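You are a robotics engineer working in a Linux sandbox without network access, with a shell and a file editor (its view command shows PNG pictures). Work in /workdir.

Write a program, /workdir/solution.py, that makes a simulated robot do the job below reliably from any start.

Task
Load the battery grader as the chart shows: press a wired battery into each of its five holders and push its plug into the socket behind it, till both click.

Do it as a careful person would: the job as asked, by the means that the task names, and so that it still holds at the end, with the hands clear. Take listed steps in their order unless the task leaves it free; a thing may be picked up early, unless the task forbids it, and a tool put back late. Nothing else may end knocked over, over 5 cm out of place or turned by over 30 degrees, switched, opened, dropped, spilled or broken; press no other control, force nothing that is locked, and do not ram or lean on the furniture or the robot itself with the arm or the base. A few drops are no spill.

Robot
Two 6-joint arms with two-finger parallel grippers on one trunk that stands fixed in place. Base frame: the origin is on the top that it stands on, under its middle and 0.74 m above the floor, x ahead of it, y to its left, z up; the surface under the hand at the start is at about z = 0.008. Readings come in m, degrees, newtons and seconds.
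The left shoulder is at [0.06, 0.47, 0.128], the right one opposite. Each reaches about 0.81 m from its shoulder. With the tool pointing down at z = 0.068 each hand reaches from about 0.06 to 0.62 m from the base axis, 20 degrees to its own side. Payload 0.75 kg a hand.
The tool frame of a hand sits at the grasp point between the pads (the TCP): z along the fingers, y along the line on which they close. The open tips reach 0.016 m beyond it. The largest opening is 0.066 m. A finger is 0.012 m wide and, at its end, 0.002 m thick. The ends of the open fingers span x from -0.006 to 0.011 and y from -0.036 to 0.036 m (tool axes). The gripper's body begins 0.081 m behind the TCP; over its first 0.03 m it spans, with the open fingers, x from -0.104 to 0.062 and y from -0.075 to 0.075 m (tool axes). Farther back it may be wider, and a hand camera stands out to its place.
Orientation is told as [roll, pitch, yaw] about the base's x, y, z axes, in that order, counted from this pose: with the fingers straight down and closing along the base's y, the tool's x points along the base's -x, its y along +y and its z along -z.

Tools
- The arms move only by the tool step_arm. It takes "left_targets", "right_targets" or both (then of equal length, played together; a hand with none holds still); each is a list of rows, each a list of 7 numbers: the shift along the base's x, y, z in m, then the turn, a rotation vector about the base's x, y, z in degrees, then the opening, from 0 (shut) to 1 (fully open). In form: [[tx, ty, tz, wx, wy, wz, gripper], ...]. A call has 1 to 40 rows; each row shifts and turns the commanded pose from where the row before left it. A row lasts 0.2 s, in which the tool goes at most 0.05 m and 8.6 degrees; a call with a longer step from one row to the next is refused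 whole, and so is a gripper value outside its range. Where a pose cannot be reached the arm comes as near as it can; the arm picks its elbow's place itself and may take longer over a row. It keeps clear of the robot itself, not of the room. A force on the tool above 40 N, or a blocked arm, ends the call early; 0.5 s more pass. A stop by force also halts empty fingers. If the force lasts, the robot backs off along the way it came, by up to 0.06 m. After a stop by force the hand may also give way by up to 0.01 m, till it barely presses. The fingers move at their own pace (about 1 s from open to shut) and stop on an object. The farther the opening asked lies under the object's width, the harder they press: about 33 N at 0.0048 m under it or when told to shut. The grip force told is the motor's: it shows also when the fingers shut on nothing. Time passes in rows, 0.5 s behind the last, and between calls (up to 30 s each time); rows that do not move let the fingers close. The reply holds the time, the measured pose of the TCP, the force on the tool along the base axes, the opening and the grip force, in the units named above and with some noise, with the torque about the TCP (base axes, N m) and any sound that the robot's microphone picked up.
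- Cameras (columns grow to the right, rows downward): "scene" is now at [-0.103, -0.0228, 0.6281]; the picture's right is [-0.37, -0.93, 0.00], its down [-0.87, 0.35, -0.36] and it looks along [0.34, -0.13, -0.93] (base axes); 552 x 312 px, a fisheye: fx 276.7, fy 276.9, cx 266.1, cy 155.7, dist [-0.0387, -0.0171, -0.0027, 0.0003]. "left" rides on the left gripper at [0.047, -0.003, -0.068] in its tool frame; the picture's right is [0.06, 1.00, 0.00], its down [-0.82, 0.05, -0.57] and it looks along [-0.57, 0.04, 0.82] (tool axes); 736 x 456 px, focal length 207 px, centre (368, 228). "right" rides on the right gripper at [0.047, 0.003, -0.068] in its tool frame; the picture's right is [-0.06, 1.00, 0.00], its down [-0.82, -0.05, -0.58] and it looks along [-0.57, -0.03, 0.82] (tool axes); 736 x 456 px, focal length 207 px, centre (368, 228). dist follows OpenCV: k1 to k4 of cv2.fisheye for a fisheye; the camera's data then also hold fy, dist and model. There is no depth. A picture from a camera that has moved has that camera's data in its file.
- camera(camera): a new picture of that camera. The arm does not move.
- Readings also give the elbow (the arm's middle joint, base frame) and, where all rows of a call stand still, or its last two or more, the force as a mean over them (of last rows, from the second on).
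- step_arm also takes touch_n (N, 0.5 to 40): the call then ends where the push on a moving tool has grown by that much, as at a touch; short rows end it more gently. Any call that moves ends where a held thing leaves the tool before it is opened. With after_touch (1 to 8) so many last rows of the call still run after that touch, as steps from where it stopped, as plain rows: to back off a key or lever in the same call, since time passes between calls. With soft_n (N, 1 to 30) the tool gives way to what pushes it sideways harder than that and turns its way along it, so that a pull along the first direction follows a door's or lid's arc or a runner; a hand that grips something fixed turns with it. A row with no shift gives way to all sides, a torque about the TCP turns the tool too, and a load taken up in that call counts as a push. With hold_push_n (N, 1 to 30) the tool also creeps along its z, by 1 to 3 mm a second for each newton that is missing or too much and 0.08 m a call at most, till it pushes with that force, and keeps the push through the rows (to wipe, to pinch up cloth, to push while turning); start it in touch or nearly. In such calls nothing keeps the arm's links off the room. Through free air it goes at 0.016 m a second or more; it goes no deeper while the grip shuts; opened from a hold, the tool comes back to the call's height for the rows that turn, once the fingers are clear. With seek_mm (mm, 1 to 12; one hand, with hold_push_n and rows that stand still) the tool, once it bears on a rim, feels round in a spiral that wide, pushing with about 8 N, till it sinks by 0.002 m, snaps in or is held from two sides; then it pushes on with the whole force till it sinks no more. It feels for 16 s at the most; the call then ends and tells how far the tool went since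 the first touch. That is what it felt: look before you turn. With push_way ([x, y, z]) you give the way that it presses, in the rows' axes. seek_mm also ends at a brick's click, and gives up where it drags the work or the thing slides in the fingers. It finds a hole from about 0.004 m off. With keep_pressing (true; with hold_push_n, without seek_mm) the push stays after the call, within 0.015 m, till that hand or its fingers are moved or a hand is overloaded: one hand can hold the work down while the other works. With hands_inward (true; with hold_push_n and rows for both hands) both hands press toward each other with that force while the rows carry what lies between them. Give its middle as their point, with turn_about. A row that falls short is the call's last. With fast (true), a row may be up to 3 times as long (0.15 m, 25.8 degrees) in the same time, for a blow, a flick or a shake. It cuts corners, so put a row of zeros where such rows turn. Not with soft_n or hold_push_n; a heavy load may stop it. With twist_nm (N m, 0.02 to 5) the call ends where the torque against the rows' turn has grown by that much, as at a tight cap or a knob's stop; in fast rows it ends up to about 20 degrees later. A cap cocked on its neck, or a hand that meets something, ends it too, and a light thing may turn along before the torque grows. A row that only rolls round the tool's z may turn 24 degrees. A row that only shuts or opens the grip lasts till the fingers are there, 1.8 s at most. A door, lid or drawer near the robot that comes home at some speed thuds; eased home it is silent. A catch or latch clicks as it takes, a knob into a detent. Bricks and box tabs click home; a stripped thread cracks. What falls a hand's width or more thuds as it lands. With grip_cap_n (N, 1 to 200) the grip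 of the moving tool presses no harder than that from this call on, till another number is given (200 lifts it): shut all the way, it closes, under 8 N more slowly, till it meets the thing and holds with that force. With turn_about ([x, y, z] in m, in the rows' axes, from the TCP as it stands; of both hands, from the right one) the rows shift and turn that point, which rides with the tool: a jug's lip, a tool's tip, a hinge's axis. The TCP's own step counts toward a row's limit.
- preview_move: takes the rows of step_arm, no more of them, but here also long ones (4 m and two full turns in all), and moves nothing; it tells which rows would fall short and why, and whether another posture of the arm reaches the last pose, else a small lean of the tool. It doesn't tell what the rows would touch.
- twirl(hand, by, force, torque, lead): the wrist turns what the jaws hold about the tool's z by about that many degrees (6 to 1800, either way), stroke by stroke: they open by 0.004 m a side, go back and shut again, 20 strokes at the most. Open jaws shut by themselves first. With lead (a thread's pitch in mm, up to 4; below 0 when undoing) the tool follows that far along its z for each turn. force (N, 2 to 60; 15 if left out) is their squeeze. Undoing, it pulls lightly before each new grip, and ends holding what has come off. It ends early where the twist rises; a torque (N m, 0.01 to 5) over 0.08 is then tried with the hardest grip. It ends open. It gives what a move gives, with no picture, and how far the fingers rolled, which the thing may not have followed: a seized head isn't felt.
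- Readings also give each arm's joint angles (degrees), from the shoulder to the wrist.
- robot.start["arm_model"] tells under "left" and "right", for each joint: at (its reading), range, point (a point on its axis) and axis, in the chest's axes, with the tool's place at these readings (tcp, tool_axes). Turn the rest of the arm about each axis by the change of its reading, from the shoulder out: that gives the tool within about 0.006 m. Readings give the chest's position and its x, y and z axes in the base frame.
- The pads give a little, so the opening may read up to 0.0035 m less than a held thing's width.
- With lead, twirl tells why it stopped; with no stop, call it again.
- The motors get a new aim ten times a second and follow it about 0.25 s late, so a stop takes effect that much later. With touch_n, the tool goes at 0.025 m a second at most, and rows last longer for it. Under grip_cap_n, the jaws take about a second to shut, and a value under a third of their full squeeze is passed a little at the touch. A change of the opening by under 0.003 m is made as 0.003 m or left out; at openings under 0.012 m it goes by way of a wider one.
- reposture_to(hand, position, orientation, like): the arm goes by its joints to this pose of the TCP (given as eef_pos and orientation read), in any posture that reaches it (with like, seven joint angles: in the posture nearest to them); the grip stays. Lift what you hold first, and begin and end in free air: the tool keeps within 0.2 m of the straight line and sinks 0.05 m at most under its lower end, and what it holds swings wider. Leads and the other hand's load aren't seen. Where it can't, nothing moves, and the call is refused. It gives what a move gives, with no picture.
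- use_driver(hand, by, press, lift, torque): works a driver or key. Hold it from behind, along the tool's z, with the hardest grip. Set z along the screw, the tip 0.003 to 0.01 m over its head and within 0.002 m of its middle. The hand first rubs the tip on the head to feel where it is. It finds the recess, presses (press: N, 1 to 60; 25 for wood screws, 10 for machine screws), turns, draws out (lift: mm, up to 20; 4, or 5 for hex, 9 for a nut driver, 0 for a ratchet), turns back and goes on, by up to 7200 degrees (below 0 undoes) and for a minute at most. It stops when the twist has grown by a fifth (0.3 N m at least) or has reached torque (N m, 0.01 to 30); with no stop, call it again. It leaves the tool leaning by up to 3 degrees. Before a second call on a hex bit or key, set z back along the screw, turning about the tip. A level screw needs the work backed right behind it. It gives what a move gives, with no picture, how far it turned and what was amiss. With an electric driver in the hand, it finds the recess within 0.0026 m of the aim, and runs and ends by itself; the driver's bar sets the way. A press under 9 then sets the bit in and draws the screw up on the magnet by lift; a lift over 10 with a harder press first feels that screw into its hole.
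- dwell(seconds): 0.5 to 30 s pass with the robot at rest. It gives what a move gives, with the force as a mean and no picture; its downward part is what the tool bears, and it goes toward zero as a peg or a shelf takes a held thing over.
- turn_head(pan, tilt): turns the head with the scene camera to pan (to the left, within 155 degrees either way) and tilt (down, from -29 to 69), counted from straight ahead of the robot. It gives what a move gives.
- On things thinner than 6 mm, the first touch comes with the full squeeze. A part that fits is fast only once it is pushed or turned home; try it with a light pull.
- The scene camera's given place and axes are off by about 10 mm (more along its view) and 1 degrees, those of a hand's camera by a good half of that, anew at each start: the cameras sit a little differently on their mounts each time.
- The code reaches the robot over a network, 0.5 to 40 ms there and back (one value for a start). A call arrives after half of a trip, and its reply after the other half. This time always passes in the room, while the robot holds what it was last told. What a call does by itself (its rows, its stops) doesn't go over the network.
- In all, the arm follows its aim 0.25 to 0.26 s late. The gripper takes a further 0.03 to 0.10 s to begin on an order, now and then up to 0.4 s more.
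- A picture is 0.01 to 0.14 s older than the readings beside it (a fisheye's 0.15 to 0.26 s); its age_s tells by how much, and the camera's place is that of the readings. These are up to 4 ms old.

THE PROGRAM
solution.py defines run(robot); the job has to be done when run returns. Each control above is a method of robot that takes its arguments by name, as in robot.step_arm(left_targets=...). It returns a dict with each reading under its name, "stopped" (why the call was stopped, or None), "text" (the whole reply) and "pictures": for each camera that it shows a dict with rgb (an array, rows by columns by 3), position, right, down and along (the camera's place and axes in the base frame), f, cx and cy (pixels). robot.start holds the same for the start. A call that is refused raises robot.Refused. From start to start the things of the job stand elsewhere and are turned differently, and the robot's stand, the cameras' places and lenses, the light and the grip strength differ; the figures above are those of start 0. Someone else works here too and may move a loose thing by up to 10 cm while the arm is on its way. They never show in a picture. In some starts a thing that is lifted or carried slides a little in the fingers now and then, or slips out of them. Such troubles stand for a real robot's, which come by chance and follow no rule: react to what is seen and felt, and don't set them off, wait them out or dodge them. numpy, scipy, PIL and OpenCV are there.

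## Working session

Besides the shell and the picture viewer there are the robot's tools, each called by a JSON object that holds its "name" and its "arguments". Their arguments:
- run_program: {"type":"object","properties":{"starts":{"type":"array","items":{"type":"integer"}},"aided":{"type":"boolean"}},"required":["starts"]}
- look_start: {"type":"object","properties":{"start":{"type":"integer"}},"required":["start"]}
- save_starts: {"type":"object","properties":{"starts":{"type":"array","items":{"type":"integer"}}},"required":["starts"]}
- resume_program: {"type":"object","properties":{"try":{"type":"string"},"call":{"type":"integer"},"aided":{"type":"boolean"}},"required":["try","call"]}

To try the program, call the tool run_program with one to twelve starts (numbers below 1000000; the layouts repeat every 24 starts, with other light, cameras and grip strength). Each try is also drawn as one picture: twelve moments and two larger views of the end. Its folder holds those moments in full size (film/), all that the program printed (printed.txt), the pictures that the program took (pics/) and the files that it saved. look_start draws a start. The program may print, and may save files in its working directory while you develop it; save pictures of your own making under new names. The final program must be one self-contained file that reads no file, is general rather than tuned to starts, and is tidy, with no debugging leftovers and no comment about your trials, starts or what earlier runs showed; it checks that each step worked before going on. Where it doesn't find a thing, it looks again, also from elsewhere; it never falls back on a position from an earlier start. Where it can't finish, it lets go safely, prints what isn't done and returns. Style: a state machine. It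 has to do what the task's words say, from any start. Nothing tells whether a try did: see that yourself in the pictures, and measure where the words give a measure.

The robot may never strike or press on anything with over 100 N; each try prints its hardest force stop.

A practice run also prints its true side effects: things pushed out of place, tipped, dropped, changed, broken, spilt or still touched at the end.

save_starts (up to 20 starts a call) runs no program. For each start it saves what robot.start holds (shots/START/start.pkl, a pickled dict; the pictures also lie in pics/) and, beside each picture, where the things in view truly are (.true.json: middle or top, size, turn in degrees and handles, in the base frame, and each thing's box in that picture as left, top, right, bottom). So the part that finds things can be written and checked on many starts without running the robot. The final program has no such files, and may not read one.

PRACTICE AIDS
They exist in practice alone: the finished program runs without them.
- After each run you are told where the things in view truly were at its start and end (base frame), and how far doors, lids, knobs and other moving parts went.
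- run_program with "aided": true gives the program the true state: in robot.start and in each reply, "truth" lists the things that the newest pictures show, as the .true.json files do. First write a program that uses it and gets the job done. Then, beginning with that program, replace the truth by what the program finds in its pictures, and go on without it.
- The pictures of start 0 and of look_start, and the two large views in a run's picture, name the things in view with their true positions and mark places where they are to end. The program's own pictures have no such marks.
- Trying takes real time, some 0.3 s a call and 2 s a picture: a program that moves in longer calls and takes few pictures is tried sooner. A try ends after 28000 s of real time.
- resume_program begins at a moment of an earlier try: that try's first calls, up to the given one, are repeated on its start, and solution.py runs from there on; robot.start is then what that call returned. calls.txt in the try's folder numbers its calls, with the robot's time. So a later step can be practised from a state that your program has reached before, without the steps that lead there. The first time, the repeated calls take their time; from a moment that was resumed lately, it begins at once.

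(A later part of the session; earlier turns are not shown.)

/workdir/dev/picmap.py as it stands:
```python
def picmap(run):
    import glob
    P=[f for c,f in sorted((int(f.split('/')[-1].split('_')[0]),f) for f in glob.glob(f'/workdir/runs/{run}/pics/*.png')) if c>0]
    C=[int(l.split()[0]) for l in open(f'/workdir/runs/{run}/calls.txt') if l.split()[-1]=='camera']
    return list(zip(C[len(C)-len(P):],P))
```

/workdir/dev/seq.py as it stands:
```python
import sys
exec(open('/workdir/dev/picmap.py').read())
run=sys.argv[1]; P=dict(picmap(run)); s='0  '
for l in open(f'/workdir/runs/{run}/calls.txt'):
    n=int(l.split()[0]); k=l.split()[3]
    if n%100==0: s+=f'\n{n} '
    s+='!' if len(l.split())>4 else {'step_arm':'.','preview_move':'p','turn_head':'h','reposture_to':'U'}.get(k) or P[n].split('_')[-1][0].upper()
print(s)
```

{"name": "run_program", "arguments": {"starts": [600073,600084,600085,600088,600089,600072,600074,600075]}}

```text
start 600073: the program ran to its end; ended at 1035 s after 946 calls; force stops 0; side effects: none; picture: runs/131_start600073/film.png
truly, at the start (base frame, m): red battery lead middle [0.389, 0.429, 0.003]; wired battery middle [0.289, 0.429, 0.009], turned -94.0 degrees; white lead plug middle [0.468, 0.416, 0.004], turned -94.0 degrees; red battery lead middle [0.316, 0.286, 0.003]; wired battery middle [0.22, 0.314, 0.009], turned -101.0 degrees; white lead plug middle [0.396, 0.279, 0.004], turned -101.0 degrees; red battery lead middle [0.411, 0.225, 0.003]; wired battery middle [0.312, 0.21, 0.009], turned -86.0 degrees; white lead plug middle [0.491, 0.223, 0.004], turned -86.0 degrees; red battery lead middle [0.284, -0.231, 0.008]; wired battery middle [0.274, -0.221, 0.009], turned 53.0 degrees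; white lead plug middle [0.359, -0.251, 0.004], turned -95.0 degrees; red battery lead middle [0.306, -0.394, 0.003]; wired battery middle [0.22, -0.444, 0.009], turned -65.0 degrees; white lead plug middle [0.382, -0.368, 0.004], turned -65.0 degrees; loading chart middle [0.656, -0.015, 0.133], turned -89.0 degrees
truly, at the end (base frame, m): red battery lead middle [0.401, 0.119, 0.022]; wired battery middle [0.33, 0.102, 0.021], turned -90.0 degrees; white lead plug middle [0.45, 0.102, 0.034], turned -90.0 degrees; red battery lead middle [0.405, 0.021, 0.021]; wired battery middle [0.331, 0.036, 0.021], turned -90.0 degrees; white lead plug middle [0.45, 0.036, 0.034], turned -90.0 degrees; red battery lead middle [0.401, -0.013, 0.022]; wired battery middle [0.33, -0.03, 0.021], turned -90.0 degrees; white lead plug middle [0.45, -0.03, 0.034], turned -90.0 degrees; red battery lead middle [0.392, -0.162, 0.048]; wired battery middle [0.33, -0.162, 0.021], turned -90.0 degrees; white lead plug middle [0.45, -0.162, 0.034], turned 90.0 degrees; red battery lead middle [0.405, -0.081, 0.021]; wired battery middle [0.33, -0.096, 0.021], turned -90.0 degrees; white lead plug middle [0.45, -0.096, 0.034], turned -90.0 degrees
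PRESS_CELL: the battery did not click into its holder

start 600084: the program ran to its end; ended at 1261 s after 1077 calls; force stops 0; side effects: none; picture: runs/131_start600084/film.png
truly, at the start (base frame, m): red battery lead middle [0.242, 0.383, 0.003]; wired battery middle [0.15, 0.343, 0.009], turned -70.0 degrees; white lead plug middle [0.319, 0.404, 0.004], turned -70.0 degrees; red battery lead middle [0.366, 0.315, 0.003]; wired battery middle [0.267, 0.325, 0.009], turned -90.0 degrees; white lead plug middle [0.446, 0.324, 0.004], turned -90.0 degrees; red battery lead middle [0.417, 0.21, 0.003]; wired battery middle [0.318, 0.196, 0.009], turned -86.0 degrees; white lead plug middle [0.497, 0.207, 0.004], turned -86.0 degrees; red battery lead middle [0.286, -0.234, 0.004]; wired battery middle [0.274, -0.222, 0.01], turned 45.0 degrees; white lead plug middle [0.356, -0.257, 0.004], turned -63.0 degrees; red battery lead middle [0.294, -0.392, 0.003]; wired battery middle [0.205, -0.438, 0.009], turned -68.0 degrees; white lead plug middle [0.371, -0.371, 0.004], turned -68.0 degrees; loading chart middle [0.66, -0.034, 0.133], turned -90.0 degrees
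truly, at the end (base frame, m): red battery lead middle [0.402, 0.117, 0.021]; wired battery middle [0.33, 0.102, 0.021], turned -90.0 degrees; white lead plug middle [0.45, 0.102, 0.034], turned -90.0 degrees; red battery lead middle [0.405, 0.021, 0.022]; wired battery middle [0.331, 0.036, 0.021], turned -90.0 degrees; white lead plug middle [0.45, 0.036, 0.034], turned -90.0 degrees; red battery lead middle [0.401, -0.013, 0.022]; wired battery middle [0.33, -0.03, 0.021], turned -90.0 degrees; white lead plug middle [0.45, -0.03, 0.034], turned -90.0 degrees; red battery lead middle [0.393, -0.158, 0.032]; wired battery middle [0.331, -0.162, 0.021], turned 90.0 degrees; white lead plug middle [0.45, -0.162, 0.034], turned 90.0 degrees; red battery lead middle [0.404, -0.081, 0.021]; wired battery middle [0.329, -0.096, 0.021], turned -90.0 degrees; white lead plug middle [0.45, -0.096, 0.034], turned -90.0 degrees
PICK_PLUG: the plug is no longer where it was
PICK_PLUG: the plug is no longer where it was

start 600085: the program ran to its end; ended at 1426 s after 1249 calls; force stops 0; side effects: none; picture: runs/131_start600085/film.png
truly, at the start (base frame, m): red battery lead middle [0.325, 0.328, 0.003]; wired battery middle [0.227, 0.312, 0.009], turned -85.0 degrees; white lead plug middle [0.405, 0.328, 0.004], turned -85.0 degrees; red battery lead middle [0.262, 0.194, 0.004]; wired battery middle [0.258, 0.171, 0.009], turned 101.0 degrees; white lead plug middle [0.3, 0.233, 0.005], turned -83.0 degrees; red battery lead middle [0.246, 0.161, 0.021]; wired battery middle [0.185, 0.209, 0.009], turned -148.0 degrees; white lead plug middle [0.308, 0.154, 0.005], turned -113.0 degrees; red battery lead middle [0.251, -0.311, 0.003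]; wired battery middle [0.153, -0.287, 0.009], turned -99.0 degrees; white lead plug middle [0.331, -0.314, 0.004], turned -99.0 degrees; red battery lead middle [0.302, -0.426, 0.003]; wired battery middle [0.213, -0.472, 0.009], turned -67.0 degrees; white lead plug middle [0.379, -0.403, 0.004], turned -67.0 degrees; loading chart middle [0.604, -0.106, 0.133], turned -90.0 degrees
truly, at the end (base frame, m): red battery lead middle [0.356, -0.067, 0.02]; wired battery middle [0.281, -0.08, 0.022], turned -90.0 degrees; white lead plug middle [0.4, -0.08, 0.034], turned -90.0 degrees; red battery lead middle [0.346, -0.034, 0.028]; wired battery middle [0.28, -0.014, 0.021], turned -90.0 degrees; white lead plug middle [0.4, -0.014, 0.034], turned -90.0 degrees; red battery lead middle [0.348, 0.048, 0.045]; wired battery middle [0.28, 0.052, 0.021], turned -90.0 degrees; white lead plug middle [0.4, 0.052, 0.034], turned -90.0 degrees; red battery lead middle [0.351, -0.164, 0.022]; wired battery middle [0.28, -0.146, 0.021], turned -90.0 degrees; white lead plug middle [0.4, -0.146, 0.034], turned -90.0 degrees; red battery lead middle [0.355, -0.197, 0.021]; wired battery middle [0.28, -0.212, 0.021], turned -90.0 degrees; white lead plug middle [0.4, -0.212, 0.034], turned -90.0 degrees
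RELAY: the fingers do not get to the lead
TOUCH_PANEL: the plug is not seen between the fingers
TOUCH_PANEL: the fingers hold the plug too near to its nose
RELAY: there is no room for the fingers at the lead

start 600088: the program ran to its end; ended at 1130 s after 1073 calls; force stops 0; side effects: none; picture: runs/131_start600088/film.png
truly, at the start (base frame, m): red battery lead middle [0.248, 0.295, 0.003]; wired battery middle [0.153, 0.265, 0.009], turned -76.0 degrees; white lead plug middle [0.327, 0.308, 0.004], turned -76.0 degrees; red battery lead middle [0.454, 0.193, 0.003]; wired battery middle [0.372, 0.251, 0.009], turned -120.0 degrees; white lead plug middle [0.527, 0.161, 0.004], turned -120.0 degrees; red battery lead middle [0.283, 0.21, 0.006]; wired battery middle [0.235, 0.209, 0.009], turned 10.0 degrees; white lead plug middle [0.35, 0.161, 0.004], turned -116.0 degrees; red battery lead middle [0.331, -0.328, 0.003]; wired battery middle [0.231, -0.318, 0.009], turned -91.0 degrees; white lead plug middle [0.411, -0.32, 0.004], turned -91.0 degrees; red battery lead middle [0.332, -0.438, 0.003]; wired battery middle [0.232, -0.445, 0.009], turned -91.0 degrees; white lead plug middle [0.412, -0.449, 0.004], turned -91.0 degrees; loading chart middle [0.653, -0.1, 0.133], turned -90.0 degrees
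truly, at the end (base frame, m): red battery lead middle [0.4, 0.003, 0.025]; wired battery middle [0.33, -0.014, 0.021], turned -90.0 degrees; white lead plug middle [0.45, -0.014, 0.035], turned -90.0 degrees; red battery lead middle [0.403, -0.096, 0.021]; wired battery middle [0.329, -0.08, 0.021], turned -90.0 degrees; white lead plug middle [0.45, -0.08, 0.034], turned -91.0 degrees; red battery lead middle [0.392, 0.055, 0.039]; wired battery middle [0.331, 0.052, 0.021], turned -90.0 degrees; white lead plug middle [0.45, 0.052, 0.034], turned -89.0 degrees; red battery lead middle [0.401, -0.164, 0.021]; wired battery middle [0.329, -0.146, 0.021], turned -90.0 degrees; white lead plug middle [0.45, -0.146, 0.034], turned -90.0 degrees; red battery lead middle [0.405, -0.198, 0.021]; wired battery middle [0.329, -0.212, 0.021], turned -90.0 degrees; white lead plug middle [0.45, -0.212, 0.034], turned -90.0 degrees
PICK_CELL: the fingers do not get around it
TOUCH_PANEL: the fingers hold the plug too near to its nose

start 600089: the program ran to its end; ended at 1570 s after 1386 calls; force stops 0; side effects: none; picture: runs/131_start600089/film.png
truly, at the start (base frame, m): red battery lead middle [0.23, 0.396, 0.003]; wired battery middle [0.151, 0.334, 0.009], turned -56.0 degrees; white lead plug middle [0.299, 0.435, 0.004], turned -56.0 degrees; red battery lead middle [0.302, 0.229, 0.003]; wired battery middle [0.208, 0.264, 0.009], turned -115.0 degrees; white lead plug middle [0.37, 0.188, 0.004], turned -115.0 degrees; red battery lead middle [0.356, 0.278, 0.022]; wired battery middle [0.279, 0.289, 0.009], turned -102.0 degrees; white lead plug middle [0.41, 0.29, 0.004], turned -98.0 degrees; red battery lead middle [0.281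, -0.309, 0.003]; wired battery middle [0.18, -0.314, 0.009], turned -82.0 degrees; white lead plug middle [0.358, -0.288, 0.004], turned -82.0 degrees; red battery lead middle [0.41, -0.414, 0.003]; wired battery middle [0.309, -0.412, 0.009], turned -96.0 degrees; loading chart middle [0.671, 0.082, 0.133], turned -91.0 degrees
truly, at the end (base frame, m): red battery lead middle [0.402, 0.052, 0.021]; wired battery middle [0.33, 0.036, 0.022], turned -90.0 degrees; white lead plug middle [0.45, 0.036, 0.034], turned -90.0 degrees; red battery lead middle [0.401, -0.013, 0.024]; wired battery middle [0.33, -0.03, 0.021], turned -90.0 degrees; white lead plug middle [0.45, -0.03, 0.034], turned -90.0 degrees; red battery lead middle [0.396, 0.099, 0.044]; wired battery middle [0.331, 0.102, 0.021], turned -90.0 degrees; white lead plug middle [0.45, 0.102, 0.034], turned -90.0 degrees; red battery lead middle [0.4, -0.114, 0.023]; wired battery middle [0.329, -0.096, 0.021], turned -90.0 degrees; white lead plug middle [0.45, -0.096, 0.034], turned -90.0 degrees; red battery lead middle [0.405, -0.147, 0.022]; wired battery middle [0.33, -0.162, 0.021], turned -90.0 degrees; white lead plug middle [0.45, -0.162, 0.034], turned -90.0 degrees
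PICK_PLUG: the plug is no longer where it was
PICK_PLUG: the plug is no longer where it was

start 600072: the program ran to its end; ended at 746 s after 704 calls; force stops 0; side effects: none; picture: runs/131_start600072/film.png
truly, at the start (base frame, m): red battery lead middle [0.414, 0.308, 0.003]; wired battery middle [0.315, 0.32, 0.009], turned -101.0 degrees; white lead plug middle [0.491, 0.286, 0.004], turned -101.0 degrees; red battery lead middle [0.394, 0.238, 0.003]; wired battery middle [0.296, 0.263, 0.009], turned -99.0 degrees; white lead plug middle [0.474, 0.236, 0.004], turned -99.0 degrees; red battery lead middle [0.24, 0.18, 0.003]; wired battery middle [0.147, 0.142, 0.009], turned -72.0 degrees; white lead plug middle [0.318, 0.197, 0.004], turned -72.0 degrees; red battery lead middle [0.464, -0.386, 0.003]; wired battery middle [0.364, -0.386, 0.009], turned -85.0 degrees; white lead plug middle [0.543, -0.369, 0.004], turned -85.0 degrees; red battery lead middle [0.284, -0.376, 0.003]; wired battery middle [0.197, -0.326, 0.009], turned -125.0 degrees; white lead plug middle [0.344, -0.429, 0.004], turned -125.0 degrees; loading chart middle [0.658, -0.058, 0.133], turned -88.0 degrees
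truly, at the end (base frame, m): red battery lead middle [0.402, 0.068, 0.021]; wired battery middle [0.33, 0.052, 0.021], turned -90.0 degrees; white lead plug middle [0.45, 0.052, 0.034], turned -90.0 degrees; red battery lead middle [0.403, -0.03, 0.021]; wired battery middle [0.329, -0.014, 0.021], turned -90.0 degrees; white lead plug middle [0.45, -0.014, 0.034], turned -90.0 degrees; red battery lead middle [0.401, -0.063, 0.022]; wired battery middle [0.33, -0.08, 0.021], turned -90.0 degrees; white lead plug middle [0.45, -0.08, 0.034], turned -90.0 degrees; red battery lead middle [0.4, -0.23, 0.023]; wired battery middle [0.329, -0.212, 0.021], turned -90.0 degrees; white lead plug middle [0.45, -0.212, 0.034], turned -90.0 degrees; red battery lead middle [0.406, -0.132, 0.021]; wired battery middle [0.331, -0.146, 0.021], turned -90.0 degrees; white lead plug middle [0.45, -0.146, 0.034], turned -90.0 degrees

start 600074: the program ran to its end; ended at 737 s after 703 calls; force stops 0; side effects: none; picture: runs/131_start600074/film.png
truly, at the start (base frame, m): red battery lead middle [0.308, 0.378, 0.003]; wired battery middle [0.208, 0.382, 0.009], turned -96.0 degrees; white lead plug middle [0.387, 0.362, 0.004], turned -96.0 degrees; red battery lead middle [0.3, 0.28, 0.003]; wired battery middle [0.207, 0.317, 0.009], turned -106.0 degrees; white lead plug middle [0.379, 0.267, 0.004], turned -106.0 degrees; red battery lead middle [0.369, 0.23, 0.003]; wired battery middle [0.27, 0.245, 0.009], turned -103.0 degrees; white lead plug middle [0.445, 0.203, 0.004], turned -103.0 degrees; red battery lead middle [0.284, -0.257, 0.006]; wired battery middle [0.229, -0.251, 0.009], turned -8.0 degrees; white lead plug middle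 [0.348, -0.302, 0.004], turned -80.0 degrees; red battery lead middle [0.435, -0.415, 0.003]; wired battery middle [0.336, -0.43, 0.009], turned -86.0 degrees; white lead plug middle [0.515, -0.419, 0.004], turned -86.0 degrees; loading chart middle [0.669, -0.025, 0.133], turned -89.0 degrees
truly, at the end (base frame, m): red battery lead middle [0.401, 0.118, 0.021]; wired battery middle [0.329, 0.102, 0.021], turned -90.0 degrees; white lead plug middle [0.45, 0.102, 0.034], turned -90.0 degrees; red battery lead middle [0.404, 0.021, 0.021]; wired battery middle [0.329, 0.036, 0.021], turned -90.0 degrees; white lead plug middle [0.45, 0.036, 0.034], turned -90.0 degrees; red battery lead middle [0.401, -0.013, 0.022]; wired battery middle [0.33, -0.03, 0.021], turned -90.0 degrees; white lead plug middle [0.45, -0.03, 0.034], turned -90.0 degrees; red battery lead middle [0.393, -0.171, 0.033]; wired battery middle [0.329, -0.162, 0.021], turned -90.0 degrees; white lead plug middle [0.45, -0.162, 0.034], turned -90.0 degrees; red battery lead middle [0.405, -0.081, 0.021]; wired battery middle [0.329, -0.096, 0.021], turned -90.0 degrees; white lead plug middle [0.45, -0.096, 0.034], turned -90.0 degrees

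start 600075: the program ran to its end; ended at 749 s after 721 calls; force stops 0; side effects: none; picture: runs/131_start600075/film.png
truly, at the start (base frame, m): red battery lead middle [0.471, 0.33, 0.003]; wired battery middle [0.38, 0.371, 0.009], turned -118.0 degrees; white lead plug middle [0.538, 0.287, 0.004], turned -118.0 degrees; red battery lead middle [0.402, 0.258, 0.004]; wired battery middle [0.307, 0.29, 0.009], turned -103.0 degrees; white lead plug middle [0.482, 0.248, 0.004], turned -103.0 degrees; red battery lead middle [0.359, 0.248, 0.003]; wired battery middle [0.266, 0.212, 0.009], turned -73.0 degrees; white lead plug middle [0.438, 0.263, 0.004], turned -73.0 degrees; red battery lead middle [0.424, -0.305, 0.003]; wired battery middle [0.337, -0.254, 0.009], turned -115.0 degrees; white lead plug middle [0.5, -0.33, 0.004], turned -115.0 degrees; red battery lead middle [0.3, -0.361, 0.003]; wired battery middle [0.207, -0.397, 0.009], turned -74.0 degrees; white lead plug middle [0.379, -0.347, 0.004], turned -74.0 degrees; loading chart middle [0.663, -0.048, 0.133], turned -92.0 degrees
truly, at the end (base frame, m): red battery lead middle [0.401, 0.118, 0.021]; wired battery middle [0.329, 0.102, 0.021], turned -90.0 degrees; white lead plug middle [0.45, 0.102, 0.034], turned -89.0 degrees; red battery lead middle [0.404, -0.045, 0.021]; wired battery middle [0.329, -0.03, 0.021], turned -90.0 degrees; white lead plug middle [0.45, -0.03, 0.034], turned -90.0 degrees; red battery lead middle [0.401, 0.053, 0.022]; wired battery middle [0.33, 0.036, 0.021], turned -90.0 degrees; white lead plug middle [0.45, 0.036, 0.034], turned -90.0 degrees; red battery lead middle [0.402, -0.114, 0.022]; wired battery middle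 [0.33, -0.096, 0.021], turned -90.0 degrees; white lead plug middle [0.45, -0.096, 0.034], turned -90.0 degrees; red battery lead middle [0.405, -0.147, 0.021]; wired battery middle [0.33, -0.162, 0.021], turned -90.0 degrees; white lead plug middle [0.45, -0.162, 0.034], turned -90.0 degrees
```

{"name": "run_program", "arguments": {"starts": [600076,600077,600078,600079,600080,600081,600082,600083]}}

```text
start 600076: the program ran to its end; ended at 875 s after 814 calls; force stops 0; side effects: none; picture: runs/132_start600076/film.png
truly, at the start (base frame, m): red battery lead middle [0.411, 0.363, 0.003]; wired battery middle [0.311, 0.349, 0.009], turned -86.0 degrees; white lead plug middle [0.49, 0.362, 0.004], turned -86.0 degrees; red battery lead middle [0.307, 0.304, 0.003]; wired battery middle [0.226, 0.363, 0.009], turned -121.0 degrees; white lead plug middle [0.381, 0.271, 0.004], turned -121.0 degrees; red battery lead middle [0.386, 0.226, 0.003]; wired battery middle [0.289, 0.252, 0.009], turned -109.0 degrees; white lead plug middle [0.459, 0.192, 0.004], turned -109.0 degrees; red battery lead middle [0.212, -0.234, 0.003]; wired battery middle [0.128, -0.178, 0.009], turned -118.0 degrees; white lead plug middle [0.287, -0.263, 0.004], turned -118.0 degrees; red battery lead middle [0.306, -0.376, 0.003]; wired battery middle [0.213, -0.415, 0.009], turned -72.0 degrees; white lead plug middle [0.384, -0.36, 0.004], turned -72.0 degrees; loading chart middle [0.665, -0.045, 0.133], turned -91.0 degrees
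truly, at the end (base frame, m): red battery lead middle [0.401, 0.053, 0.022]; wired battery middle [0.33, 0.036, 0.021], turned -90.0 degrees; white lead plug middle [0.45, 0.036, 0.034], turned -90.0 degrees; red battery lead middle [0.404, 0.087, 0.021]; wired battery middle [0.33, 0.102, 0.021], turned -90.0 degrees; white lead plug middle [0.45, 0.102, 0.034], turned -90.0 degrees; red battery lead middle [0.4, -0.013, 0.023]; wired battery middle [0.329, -0.03, 0.021], turned -90.0 degrees; white lead plug middle [0.45, -0.03, 0.034], turned -90.0 degrees; red battery lead middle [0.402, -0.114, 0.022]; wired battery middle [0.331, -0.096, 0.021], turned -90.0 degrees; white lead plug middle [0.45, -0.096, 0.034], turned -90.0 degrees; red battery lead middle [0.405, -0.147, 0.021]; wired battery middle [0.329, -0.162, 0.021], turned -90.0 degrees; white lead plug middle [0.45, -0.162, 0.034], turned -90.0 degrees
PICK_CELL: the fingers do not get around it

start 600077: the program ran to its end; ended at 853 s after 800 calls; force stops 0; side effects: none; picture: runs/132_start600077/film.png
truly, at the start (base frame, m): red battery lead middle [0.346, 0.331, 0.003]; wired battery middle [0.245, 0.332, 0.009], turned -94.0 degrees; white lead plug middle [0.424, 0.318, 0.004], turned -94.0 degrees; red battery lead middle [0.39, 0.27, 0.003]; wired battery middle [0.29, 0.267, 0.009], turned -83.0 degrees; red battery lead middle [0.307, 0.157, 0.003]; wired battery middle [0.232, 0.091, 0.009], turned -53.0 degrees; white lead plug middle [0.376, 0.198, 0.004], turned -53.0 degrees; red battery lead middle [0.279, -0.335, 0.003]; wired battery middle [0.192, -0.285, 0.009], turned -114.0 degrees; white lead plug middle [0.355, -0.36, 0.004],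 turned -114.0 degrees; red battery lead middle [0.318, -0.431, 0.003]; wired battery middle [0.219, -0.449, 0.009], turned -85.0 degrees; white lead plug middle [0.398, -0.433, 0.004], turned -85.0 degrees; loading chart middle [0.669, -0.08, 0.133], turned -90.0 degrees
truly, at the end (base frame, m): red battery lead middle [0.401, 0.068, 0.021]; wired battery middle [0.329, 0.052, 0.021], turned -90.0 degrees; white lead plug middle [0.45, 0.052, 0.034], turned -90.0 degrees; red battery lead middle [0.405, -0.029, 0.021]; wired battery middle [0.33, -0.014, 0.021], turned -90.0 degrees; white lead plug middle [0.45, -0.014, 0.034], turned -90.0 degrees; red battery lead middle [0.401, -0.063, 0.022]; wired battery middle [0.329, -0.08, 0.021], turned -90.0 degrees; white lead plug middle [0.45, -0.08, 0.034], turned -90.0 degrees; red battery lead middle [0.401, -0.164, 0.023]; wired battery middle [0.33, -0.146, 0.021], turned -90.0 degrees; white lead plug middle [0.45, -0.146, 0.034], turned -90.0 degrees; red battery lead middle [0.405, -0.198, 0.021]; wired battery middle [0.329, -0.212, 0.021], turned -90.0 degrees; white lead plug middle [0.45, -0.212, 0.034], turned -90.0 degrees
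TOUCH_PANEL: the fingers hold the plug too near to its nose

start 600078: the program ran to its end; ended at 962 s after 915 calls; force stops 0; side effects: none; picture: runs/132_start600078/film.png
truly, at the start (base frame, m): red battery lead middle [0.282, 0.477, 0.003]; wired battery middle [0.194, 0.524, 0.009], turned -122.0 degrees; white lead plug middle [0.346, 0.428, 0.004], turned -122.0 degrees; red battery lead middle [0.26, 0.355, 0.003]; wired battery middle [0.161, 0.365, 0.009], turned -90.0 degrees; white lead plug middle [0.34, 0.364, 0.004], turned -90.0 degrees; red battery lead middle [0.462, 0.345, 0.003]; wired battery middle [0.373, 0.297, 0.009], turned -66.0 degrees; white lead plug middle [0.538, 0.369, 0.004], turned -66.0 degrees; red battery lead middle [0.239, -0.143, 0.003]; wired battery middle [0.151, -0.095, 0.009], turned -121.0 degrees; white lead plug middle [0.306, -0.187, 0.004], turned -121.0 degrees; red battery lead middle [0.328, -0.214, 0.005]; wired battery middle [0.243, -0.16, 0.009], turned -122.0 degrees; white lead plug middle [0.396, -0.254, 0.004], turned -122.0 degrees; loading chart middle [0.668, 0.041, 0.133], turned -91.0 degrees
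truly, at the end (base frame, m): red battery lead middle [0.403, 0.218, 0.021]; wired battery middle [0.33, 0.202, 0.022], turned -90.0 degrees; white lead plug middle [0.45, 0.202, 0.034], turned -90.0 degrees; red battery lead middle [0.404, 0.121, 0.021]; wired battery middle [0.33, 0.136, 0.021], turned -90.0 degrees; white lead plug middle [0.45, 0.136, 0.034], turned -90.0 degrees; red battery lead middle [0.401, 0.087, 0.023]; wired battery middle [0.329, 0.07, 0.021], turned -90.0 degrees; white lead plug middle [0.45, 0.07, 0.034], turned -90.0 degrees; red battery lead middle [0.402, -0.001, 0.021]; wired battery middle [0.33, 0.004, 0.021], turned -90.0 degrees; white lead plug middle [0.45, 0.004, 0.034], turned -90.0 degrees; red battery lead middle [0.397, -0.066, 0.035]; wired battery middle [0.331, -0.062, 0.021], turned -90.0 degrees; white lead plug middle [0.45, -0.062, 0.034], turned -90.0 degrees
PICK_PLUG: the fingers do not get around it

start 600079: the program ran to its end; ended at 884 s after 805 calls; force stops 0; side effects: none; picture: runs/132_start600079/film.png
truly, at the start (base frame, m): red battery lead middle [0.309, 0.29, 0.003]; wired battery middle [0.209, 0.295, 0.009], turned -97.0 degrees; white lead plug middle [0.387, 0.273, 0.004], turned -97.0 degrees; red battery lead middle [0.117, 0.201, 0.003]; wired battery middle [0.019, 0.219, 0.009], turned -95.0 degrees; white lead plug middle [0.197, 0.203, 0.004], turned -95.0 degrees; red battery lead middle [0.17, 0.16, 0.003]; wired battery middle [0.069, 0.159, 0.009], turned -94.0 degrees; white lead plug middle [0.248, 0.146, 0.004], turned -94.0 degrees; red battery lead middle [0.128, -0.301, 0.003]; wired battery middle [0.123, -0.273, 0.009], turned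 95.0 degrees; white lead plug middle [0.208, -0.302, 0.004], turned -79.0 degrees; red battery lead middle [0.327, -0.385, 0.003]; wired battery middle [0.228, -0.4, 0.009], turned -86.0 degrees; loading chart middle [0.506, -0.09, 0.133], turned -91.0 degrees
truly, at the end (base frame, m): red battery lead middle [0.251, 0.069, 0.023]; wired battery middle [0.18, 0.052, 0.021], turned -90.0 degrees; white lead plug middle [0.3, 0.052, 0.034], turned -90.0 degrees; red battery lead middle [0.254, -0.03, 0.021]; wired battery middle [0.179, -0.014, 0.021], turned -90.0 degrees; white lead plug middle [0.3, -0.014, 0.034], turned -90.0 degrees; red battery lead middle [0.251, -0.063, 0.022]; wired battery middle [0.181, -0.08, 0.021], turned -90.0 degrees; white lead plug middle [0.3, -0.08, 0.034], turned -90.0 degrees; red battery lead middle [0.241, -0.194, 0.023]; wired battery middle [0.179, -0.212, 0.021], turned -90.0 degrees; white lead plug middle [0.3, -0.212, 0.034], turned -91.0 degrees; red battery lead middle [0.255, -0.131, 0.021]; wired battery middle [0.18, -0.146, 0.021], turned -90.0 degrees; white lead plug middle [0.3, -0.146, 0.034], turned -90.0 degrees; lanyard box middle [0.55, 0.66, 0.038], turned -92.0 degrees

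start 600080: the program ran to its end; ended at 781 s after 741 calls; force stops 0; side effects: none; picture: runs/132_start600080/film.png
truly, at the start (base frame, m): red battery lead middle [0.379, 0.392, 0.003]; wired battery middle [0.285, 0.358, 0.009], turned -74.0 degrees; white lead plug middle [0.458, 0.407, 0.004], turned -74.0 degrees; red battery lead middle [0.315, 0.286, 0.003]; wired battery middle [0.215, 0.271, 0.009], turned -76.0 degrees; white lead plug middle [0.39, 0.315, 0.004], turned -76.0 degrees; red battery lead middle [0.265, 0.227, 0.003]; wired battery middle [0.165, 0.226, 0.009], turned -94.0 degrees; white lead plug middle [0.344, 0.213, 0.004], turned -94.0 degrees; red battery lead middle [0.417, -0.305, 0.003]; wired battery middle [0.32, -0.28, 0.009], turned -99.0 degrees; white lead plug middle [0.498, -0.308, 0.004], turned -99.0 degrees; red battery lead middle [0.262, -0.299, 0.003]; wired battery middle [0.169, -0.274, 0.009], turned -116.0 degrees; white lead plug middle [0.328, -0.338, 0.004], turned -119.0 degrees; loading chart middle [0.614, -0.048, 0.133], turned -91.0 degrees
truly, at the end (base frame, m): red battery lead middle [0.352, 0.118, 0.021]; wired battery middle [0.28, 0.102, 0.021], turned -90.0 degrees; white lead plug middle [0.4, 0.102, 0.034], turned -90.0 degrees; red battery lead middle [0.355, 0.021, 0.021]; wired battery middle [0.281, 0.036, 0.021], turned -90.0 degrees; white lead plug middle [0.4, 0.036, 0.034], turned -91.0 degrees; red battery lead middle [0.352, -0.013, 0.022]; wired battery middle [0.281, -0.03, 0.021], turned -90.0 degrees; white lead plug middle [0.4, -0.03, 0.034], turned -90.0 degrees; red battery lead middle [0.351, -0.18, 0.023]; wired battery middle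 [0.28, -0.162, 0.021], turned -90.0 degrees; white lead plug middle [0.4, -0.162, 0.034], turned -90.0 degrees; red battery lead middle [0.352, -0.079, 0.021]; wired battery middle [0.28, -0.096, 0.021], turned -90.0 degrees; white lead plug middle [0.4, -0.096, 0.034], turned -90.0 degrees

start 600081: the program ran to its end; ended at 952 s after 874 calls; force stops 0; side effects: none; picture: runs/132_start600081/film.png
truly, at the start (base frame, m): red battery lead middle [0.38, 0.262, 0.006]; wired battery middle [0.285, 0.301, 0.009], turned -105.0 degrees; white lead plug middle [0.454, 0.225, 0.004], turned -113.0 degrees; red battery lead middle [0.353, 0.264, 0.003]; wired battery middle [0.256, 0.24, 0.009], turned -71.0 degrees; white lead plug middle [0.425, 0.3, 0.004], turned -71.0 degrees; red battery lead middle [0.232, 0.204, 0.005]; wired battery middle [0.175, 0.156, 0.009], turned 8.0 degrees; white lead plug middle [0.315, 0.208, 0.004], turned -85.0 degrees; red battery lead middle [0.21, -0.311, 0.003]; wired battery middle [0.121, -0.265, 0.009], turned -112.0 degrees; white lead plug middle [0.287, -0.332, 0.004], turned -112.0 degrees; red battery lead middle [0.367, -0.399, 0.003]; wired battery middle [0.293, -0.467, 0.009], turned -53.0 degrees; white lead plug middle [0.436, -0.358, 0.004], turned -53.0 degrees; loading chart middle [0.608, -0.043, 0.133], turned -90.0 degrees
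truly, at the end (base frame, m): red battery lead middle [0.356, -0.079, 0.024]; wired battery middle [0.279, -0.08, 0.021], turned -90.0 degrees; white lead plug middle [0.4, -0.08, 0.034], turned -90.0 degrees; red battery lead middle [0.355, -0.03, 0.02]; wired battery middle [0.28, -0.014, 0.021], turned -90.0 degrees; white lead plug middle [0.4, -0.014, 0.034], turned -90.0 degrees; red battery lead middle [0.343, 0.035, 0.034]; wired battery middle [0.279, 0.052, 0.021], turned -90.0 degrees; white lead plug middle [0.4, 0.052, 0.034], turned -90.0 degrees; red battery lead middle [0.35, -0.164, 0.024]; wired battery middle [0.279, -0.146, 0.021], turned -90.0 degrees; white lead plug middle [0.4, -0.146, 0.034], turned -90.0 degrees; red battery lead middle [0.355, -0.197, 0.021]; wired battery middle [0.28, -0.212, 0.021], turned -90.0 degrees; white lead plug middle [0.4, -0.212, 0.034], turned -90.0 degrees
TOUCH_PANEL: the fingers hold the plug too near to its nose
TOUCH_PANEL: the fingers hold the plug too near to its nose

start 600082: the program ran to its end; ended at 772 s after 745 calls; force stops 1, the hardest at 42 N; side effects: none; picture: runs/132_start600082/film.png
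truly, at the start (base frame, m): red battery lead middle [0.269, 0.367, 0.003]; wired battery middle [0.169, 0.367, 0.009], turned -94.0 degrees; white lead plug middle [0.348, 0.356, 0.004], turned -94.0 degrees; red battery lead middle [0.274, 0.175, 0.003]; wired battery middle [0.174, 0.182, 0.009], turned -89.0 degrees; white lead plug middle [0.353, 0.186, 0.004], turned -89.0 degrees; red battery lead middle [0.374, 0.22, 0.003]; wired battery middle [0.275, 0.234, 0.009], turned -103.0 degrees; white lead plug middle [0.45, 0.195, 0.004], turned -103.0 degrees; red battery lead middle [0.409, -0.334, 0.006]; wired battery middle [0.311, -0.296, 0.009], turned -114.0 degrees; red battery lead middle [0.476, -0.387, 0.003]; wired battery middle [0.376, -0.395, 0.009], turned -90.0 degrees; loading chart middle [0.658, 0.003, 0.133], turned -91.0 degrees
truly, at the end (base frame, m): red battery lead middle [0.401, 0.118, 0.022]; wired battery middle [0.329, 0.102, 0.021], turned -90.0 degrees; white lead plug middle [0.45, 0.102, 0.034], turned -90.0 degrees; red battery lead middle [0.405, -0.045, 0.021]; wired battery middle [0.331, -0.03, 0.021], turned -90.0 degrees; white lead plug middle [0.45, -0.03, 0.034], turned -90.0 degrees; red battery lead middle [0.401, 0.053, 0.022]; wired battery middle [0.331, 0.036, 0.021], turned -90.0 degrees; white lead plug middle [0.45, 0.036, 0.034], turned -90.0 degrees; red battery lead middle [0.407, -0.096, 0.024]; wired battery middle [0.331, -0.096, 0.021], turned -90.0 degrees; white lead plug middle [0.45, -0.096, 0.034], turned -91.0 degrees; red battery lead middle [0.404, -0.147, 0.021]; wired battery middle [0.329, -0.162, 0.021], turned -90.0 degrees; white lead plug middle [0.45, -0.162, 0.034], turned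 -90.0 degrees

start 600083: the program ran to its end; ended at 898 s after 864 calls; force stops 0; side effects: none; picture: runs/132_start600083/film.png
truly, at the start (base frame, m): red battery lead middle [0.215, 0.314, 0.003]; wired battery middle [0.116, 0.302, 0.009], turned -87.0 degrees; white lead plug middle [0.295, 0.312, 0.004], turned -87.0 degrees; red battery lead middle [0.219, 0.252, 0.003]; wired battery middle [0.119, 0.265, 0.009], turned -92.0 degrees; white lead plug middle [0.299, 0.259, 0.004], turned -92.0 degrees; red battery lead middle [0.227, 0.168, 0.003]; wired battery middle [0.13, 0.144, 0.009], turned -81.0 degrees; white lead plug middle [0.307, 0.173, 0.004], turned -81.0 degrees; red battery lead middle [0.42, -0.376, 0.003]; wired battery middle [0.344, -0.31, 0.009], turned -125.0 degrees; white lead plug middle [0.49, -0.414, 0.004], turned -125.0 degrees; red battery lead middle [0.261, -0.435, 0.003]; wired battery middle [0.174, -0.383, 0.009], turned -126.0 degrees; white lead plug middle [0.32, -0.488, 0.004], turned -126.0 degrees; loading chart middle [0.616, -0.156, 0.133], turned -92.0 degrees
truly, at the end (base frame, m): red battery lead middle [0.352, 0.068, 0.021]; wired battery middle [0.281, 0.052, 0.021], turned -90.0 degrees; white lead plug middle [0.4, 0.052, 0.034], turned -90.0 degrees; red battery lead middle [0.354, -0.029, 0.021]; wired battery middle [0.279, -0.014, 0.021], turned -90.0 degrees; white lead plug middle [0.4, -0.014, 0.034], turned -90.0 degrees; red battery lead middle [0.351, -0.063, 0.022]; wired battery middle [0.28, -0.08, 0.021], turned -90.0 degrees; white lead plug middle [0.4, -0.08, 0.034], turned -90.0 degrees; red battery lead middle [0.351, -0.164, 0.021]; wired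 battery middle [0.279, -0.146, 0.021], turned -90.0 degrees; white lead plug middle [0.4, -0.146, 0.034], turned -90.0 degrees; red battery lead middle [0.348, -0.228, 0.037]; wired battery middle [0.281, -0.212, 0.022], turned 90.0 degrees; white lead plug middle [0.399, -0.212, 0.034], turned 90.0 degrees
```

```bash
cd /workdir && ls runs/132_start600082 && grep -n -v "step_arm$\|camera$\|preview_move$" runs/132_start600082/calls.txt | head -20; python3 dev/seq.py 132_start600082 2>&1 | cut -c1-220 | head -60
```

```text
calls.txt
film
film.png
pics
printed.txt
solution.py
3:3 6.5 s turn_head
25:25 36.5 s turn_head
137:137 130.8 s turn_head
176:176 179.2 s turn_head
211:211 221.6 s turn_head
249:249 267.1 s turn_head
0  ..hS.L.L.L.L...R.R.R.R..hSp.Rp.Rp.Rp.Rp.R.p.Rp.Rp.Rp.Rp.R..p.Lp.Lp.Lp.Lp.Lp.Lp.Lp.Lp.Lp.Lp.Lp.Lp.Lp
100 .Lp.L.p.L.L........L.L...............hSp.L.L.......L.L......................hSp.R..R.......R.R......
200 ...........hSp.R...R.........R.R.................hSpppp.L.L.......L.L................p.Lp.Lp.Lp.Lp.L
300 p..L...L......L...............L.......................p.Lp.Lp.Lp.Lp.Lp..L...L.....L...............L.
400 .......................p.Rp.R.p.Rp.Rp.Rp..R..R......R..............R........................p.Rp.R.p
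500 .Rp.Rp.Rp.Rp.Rp.Rp..R....R......R..............R.....................p.Rp.R.p.Rp.Rp.Rp..R.R......R..
600 .............R...............................p.Rp.Rp..R.......................p.Lp.Lp.Lp.Lp.Lp.Lp.Lp
700 .L..p.Rp.R.p.Rp.R.p.Rp.R.p.Rp.Rp.Rp.R.p.Rp.R..
```

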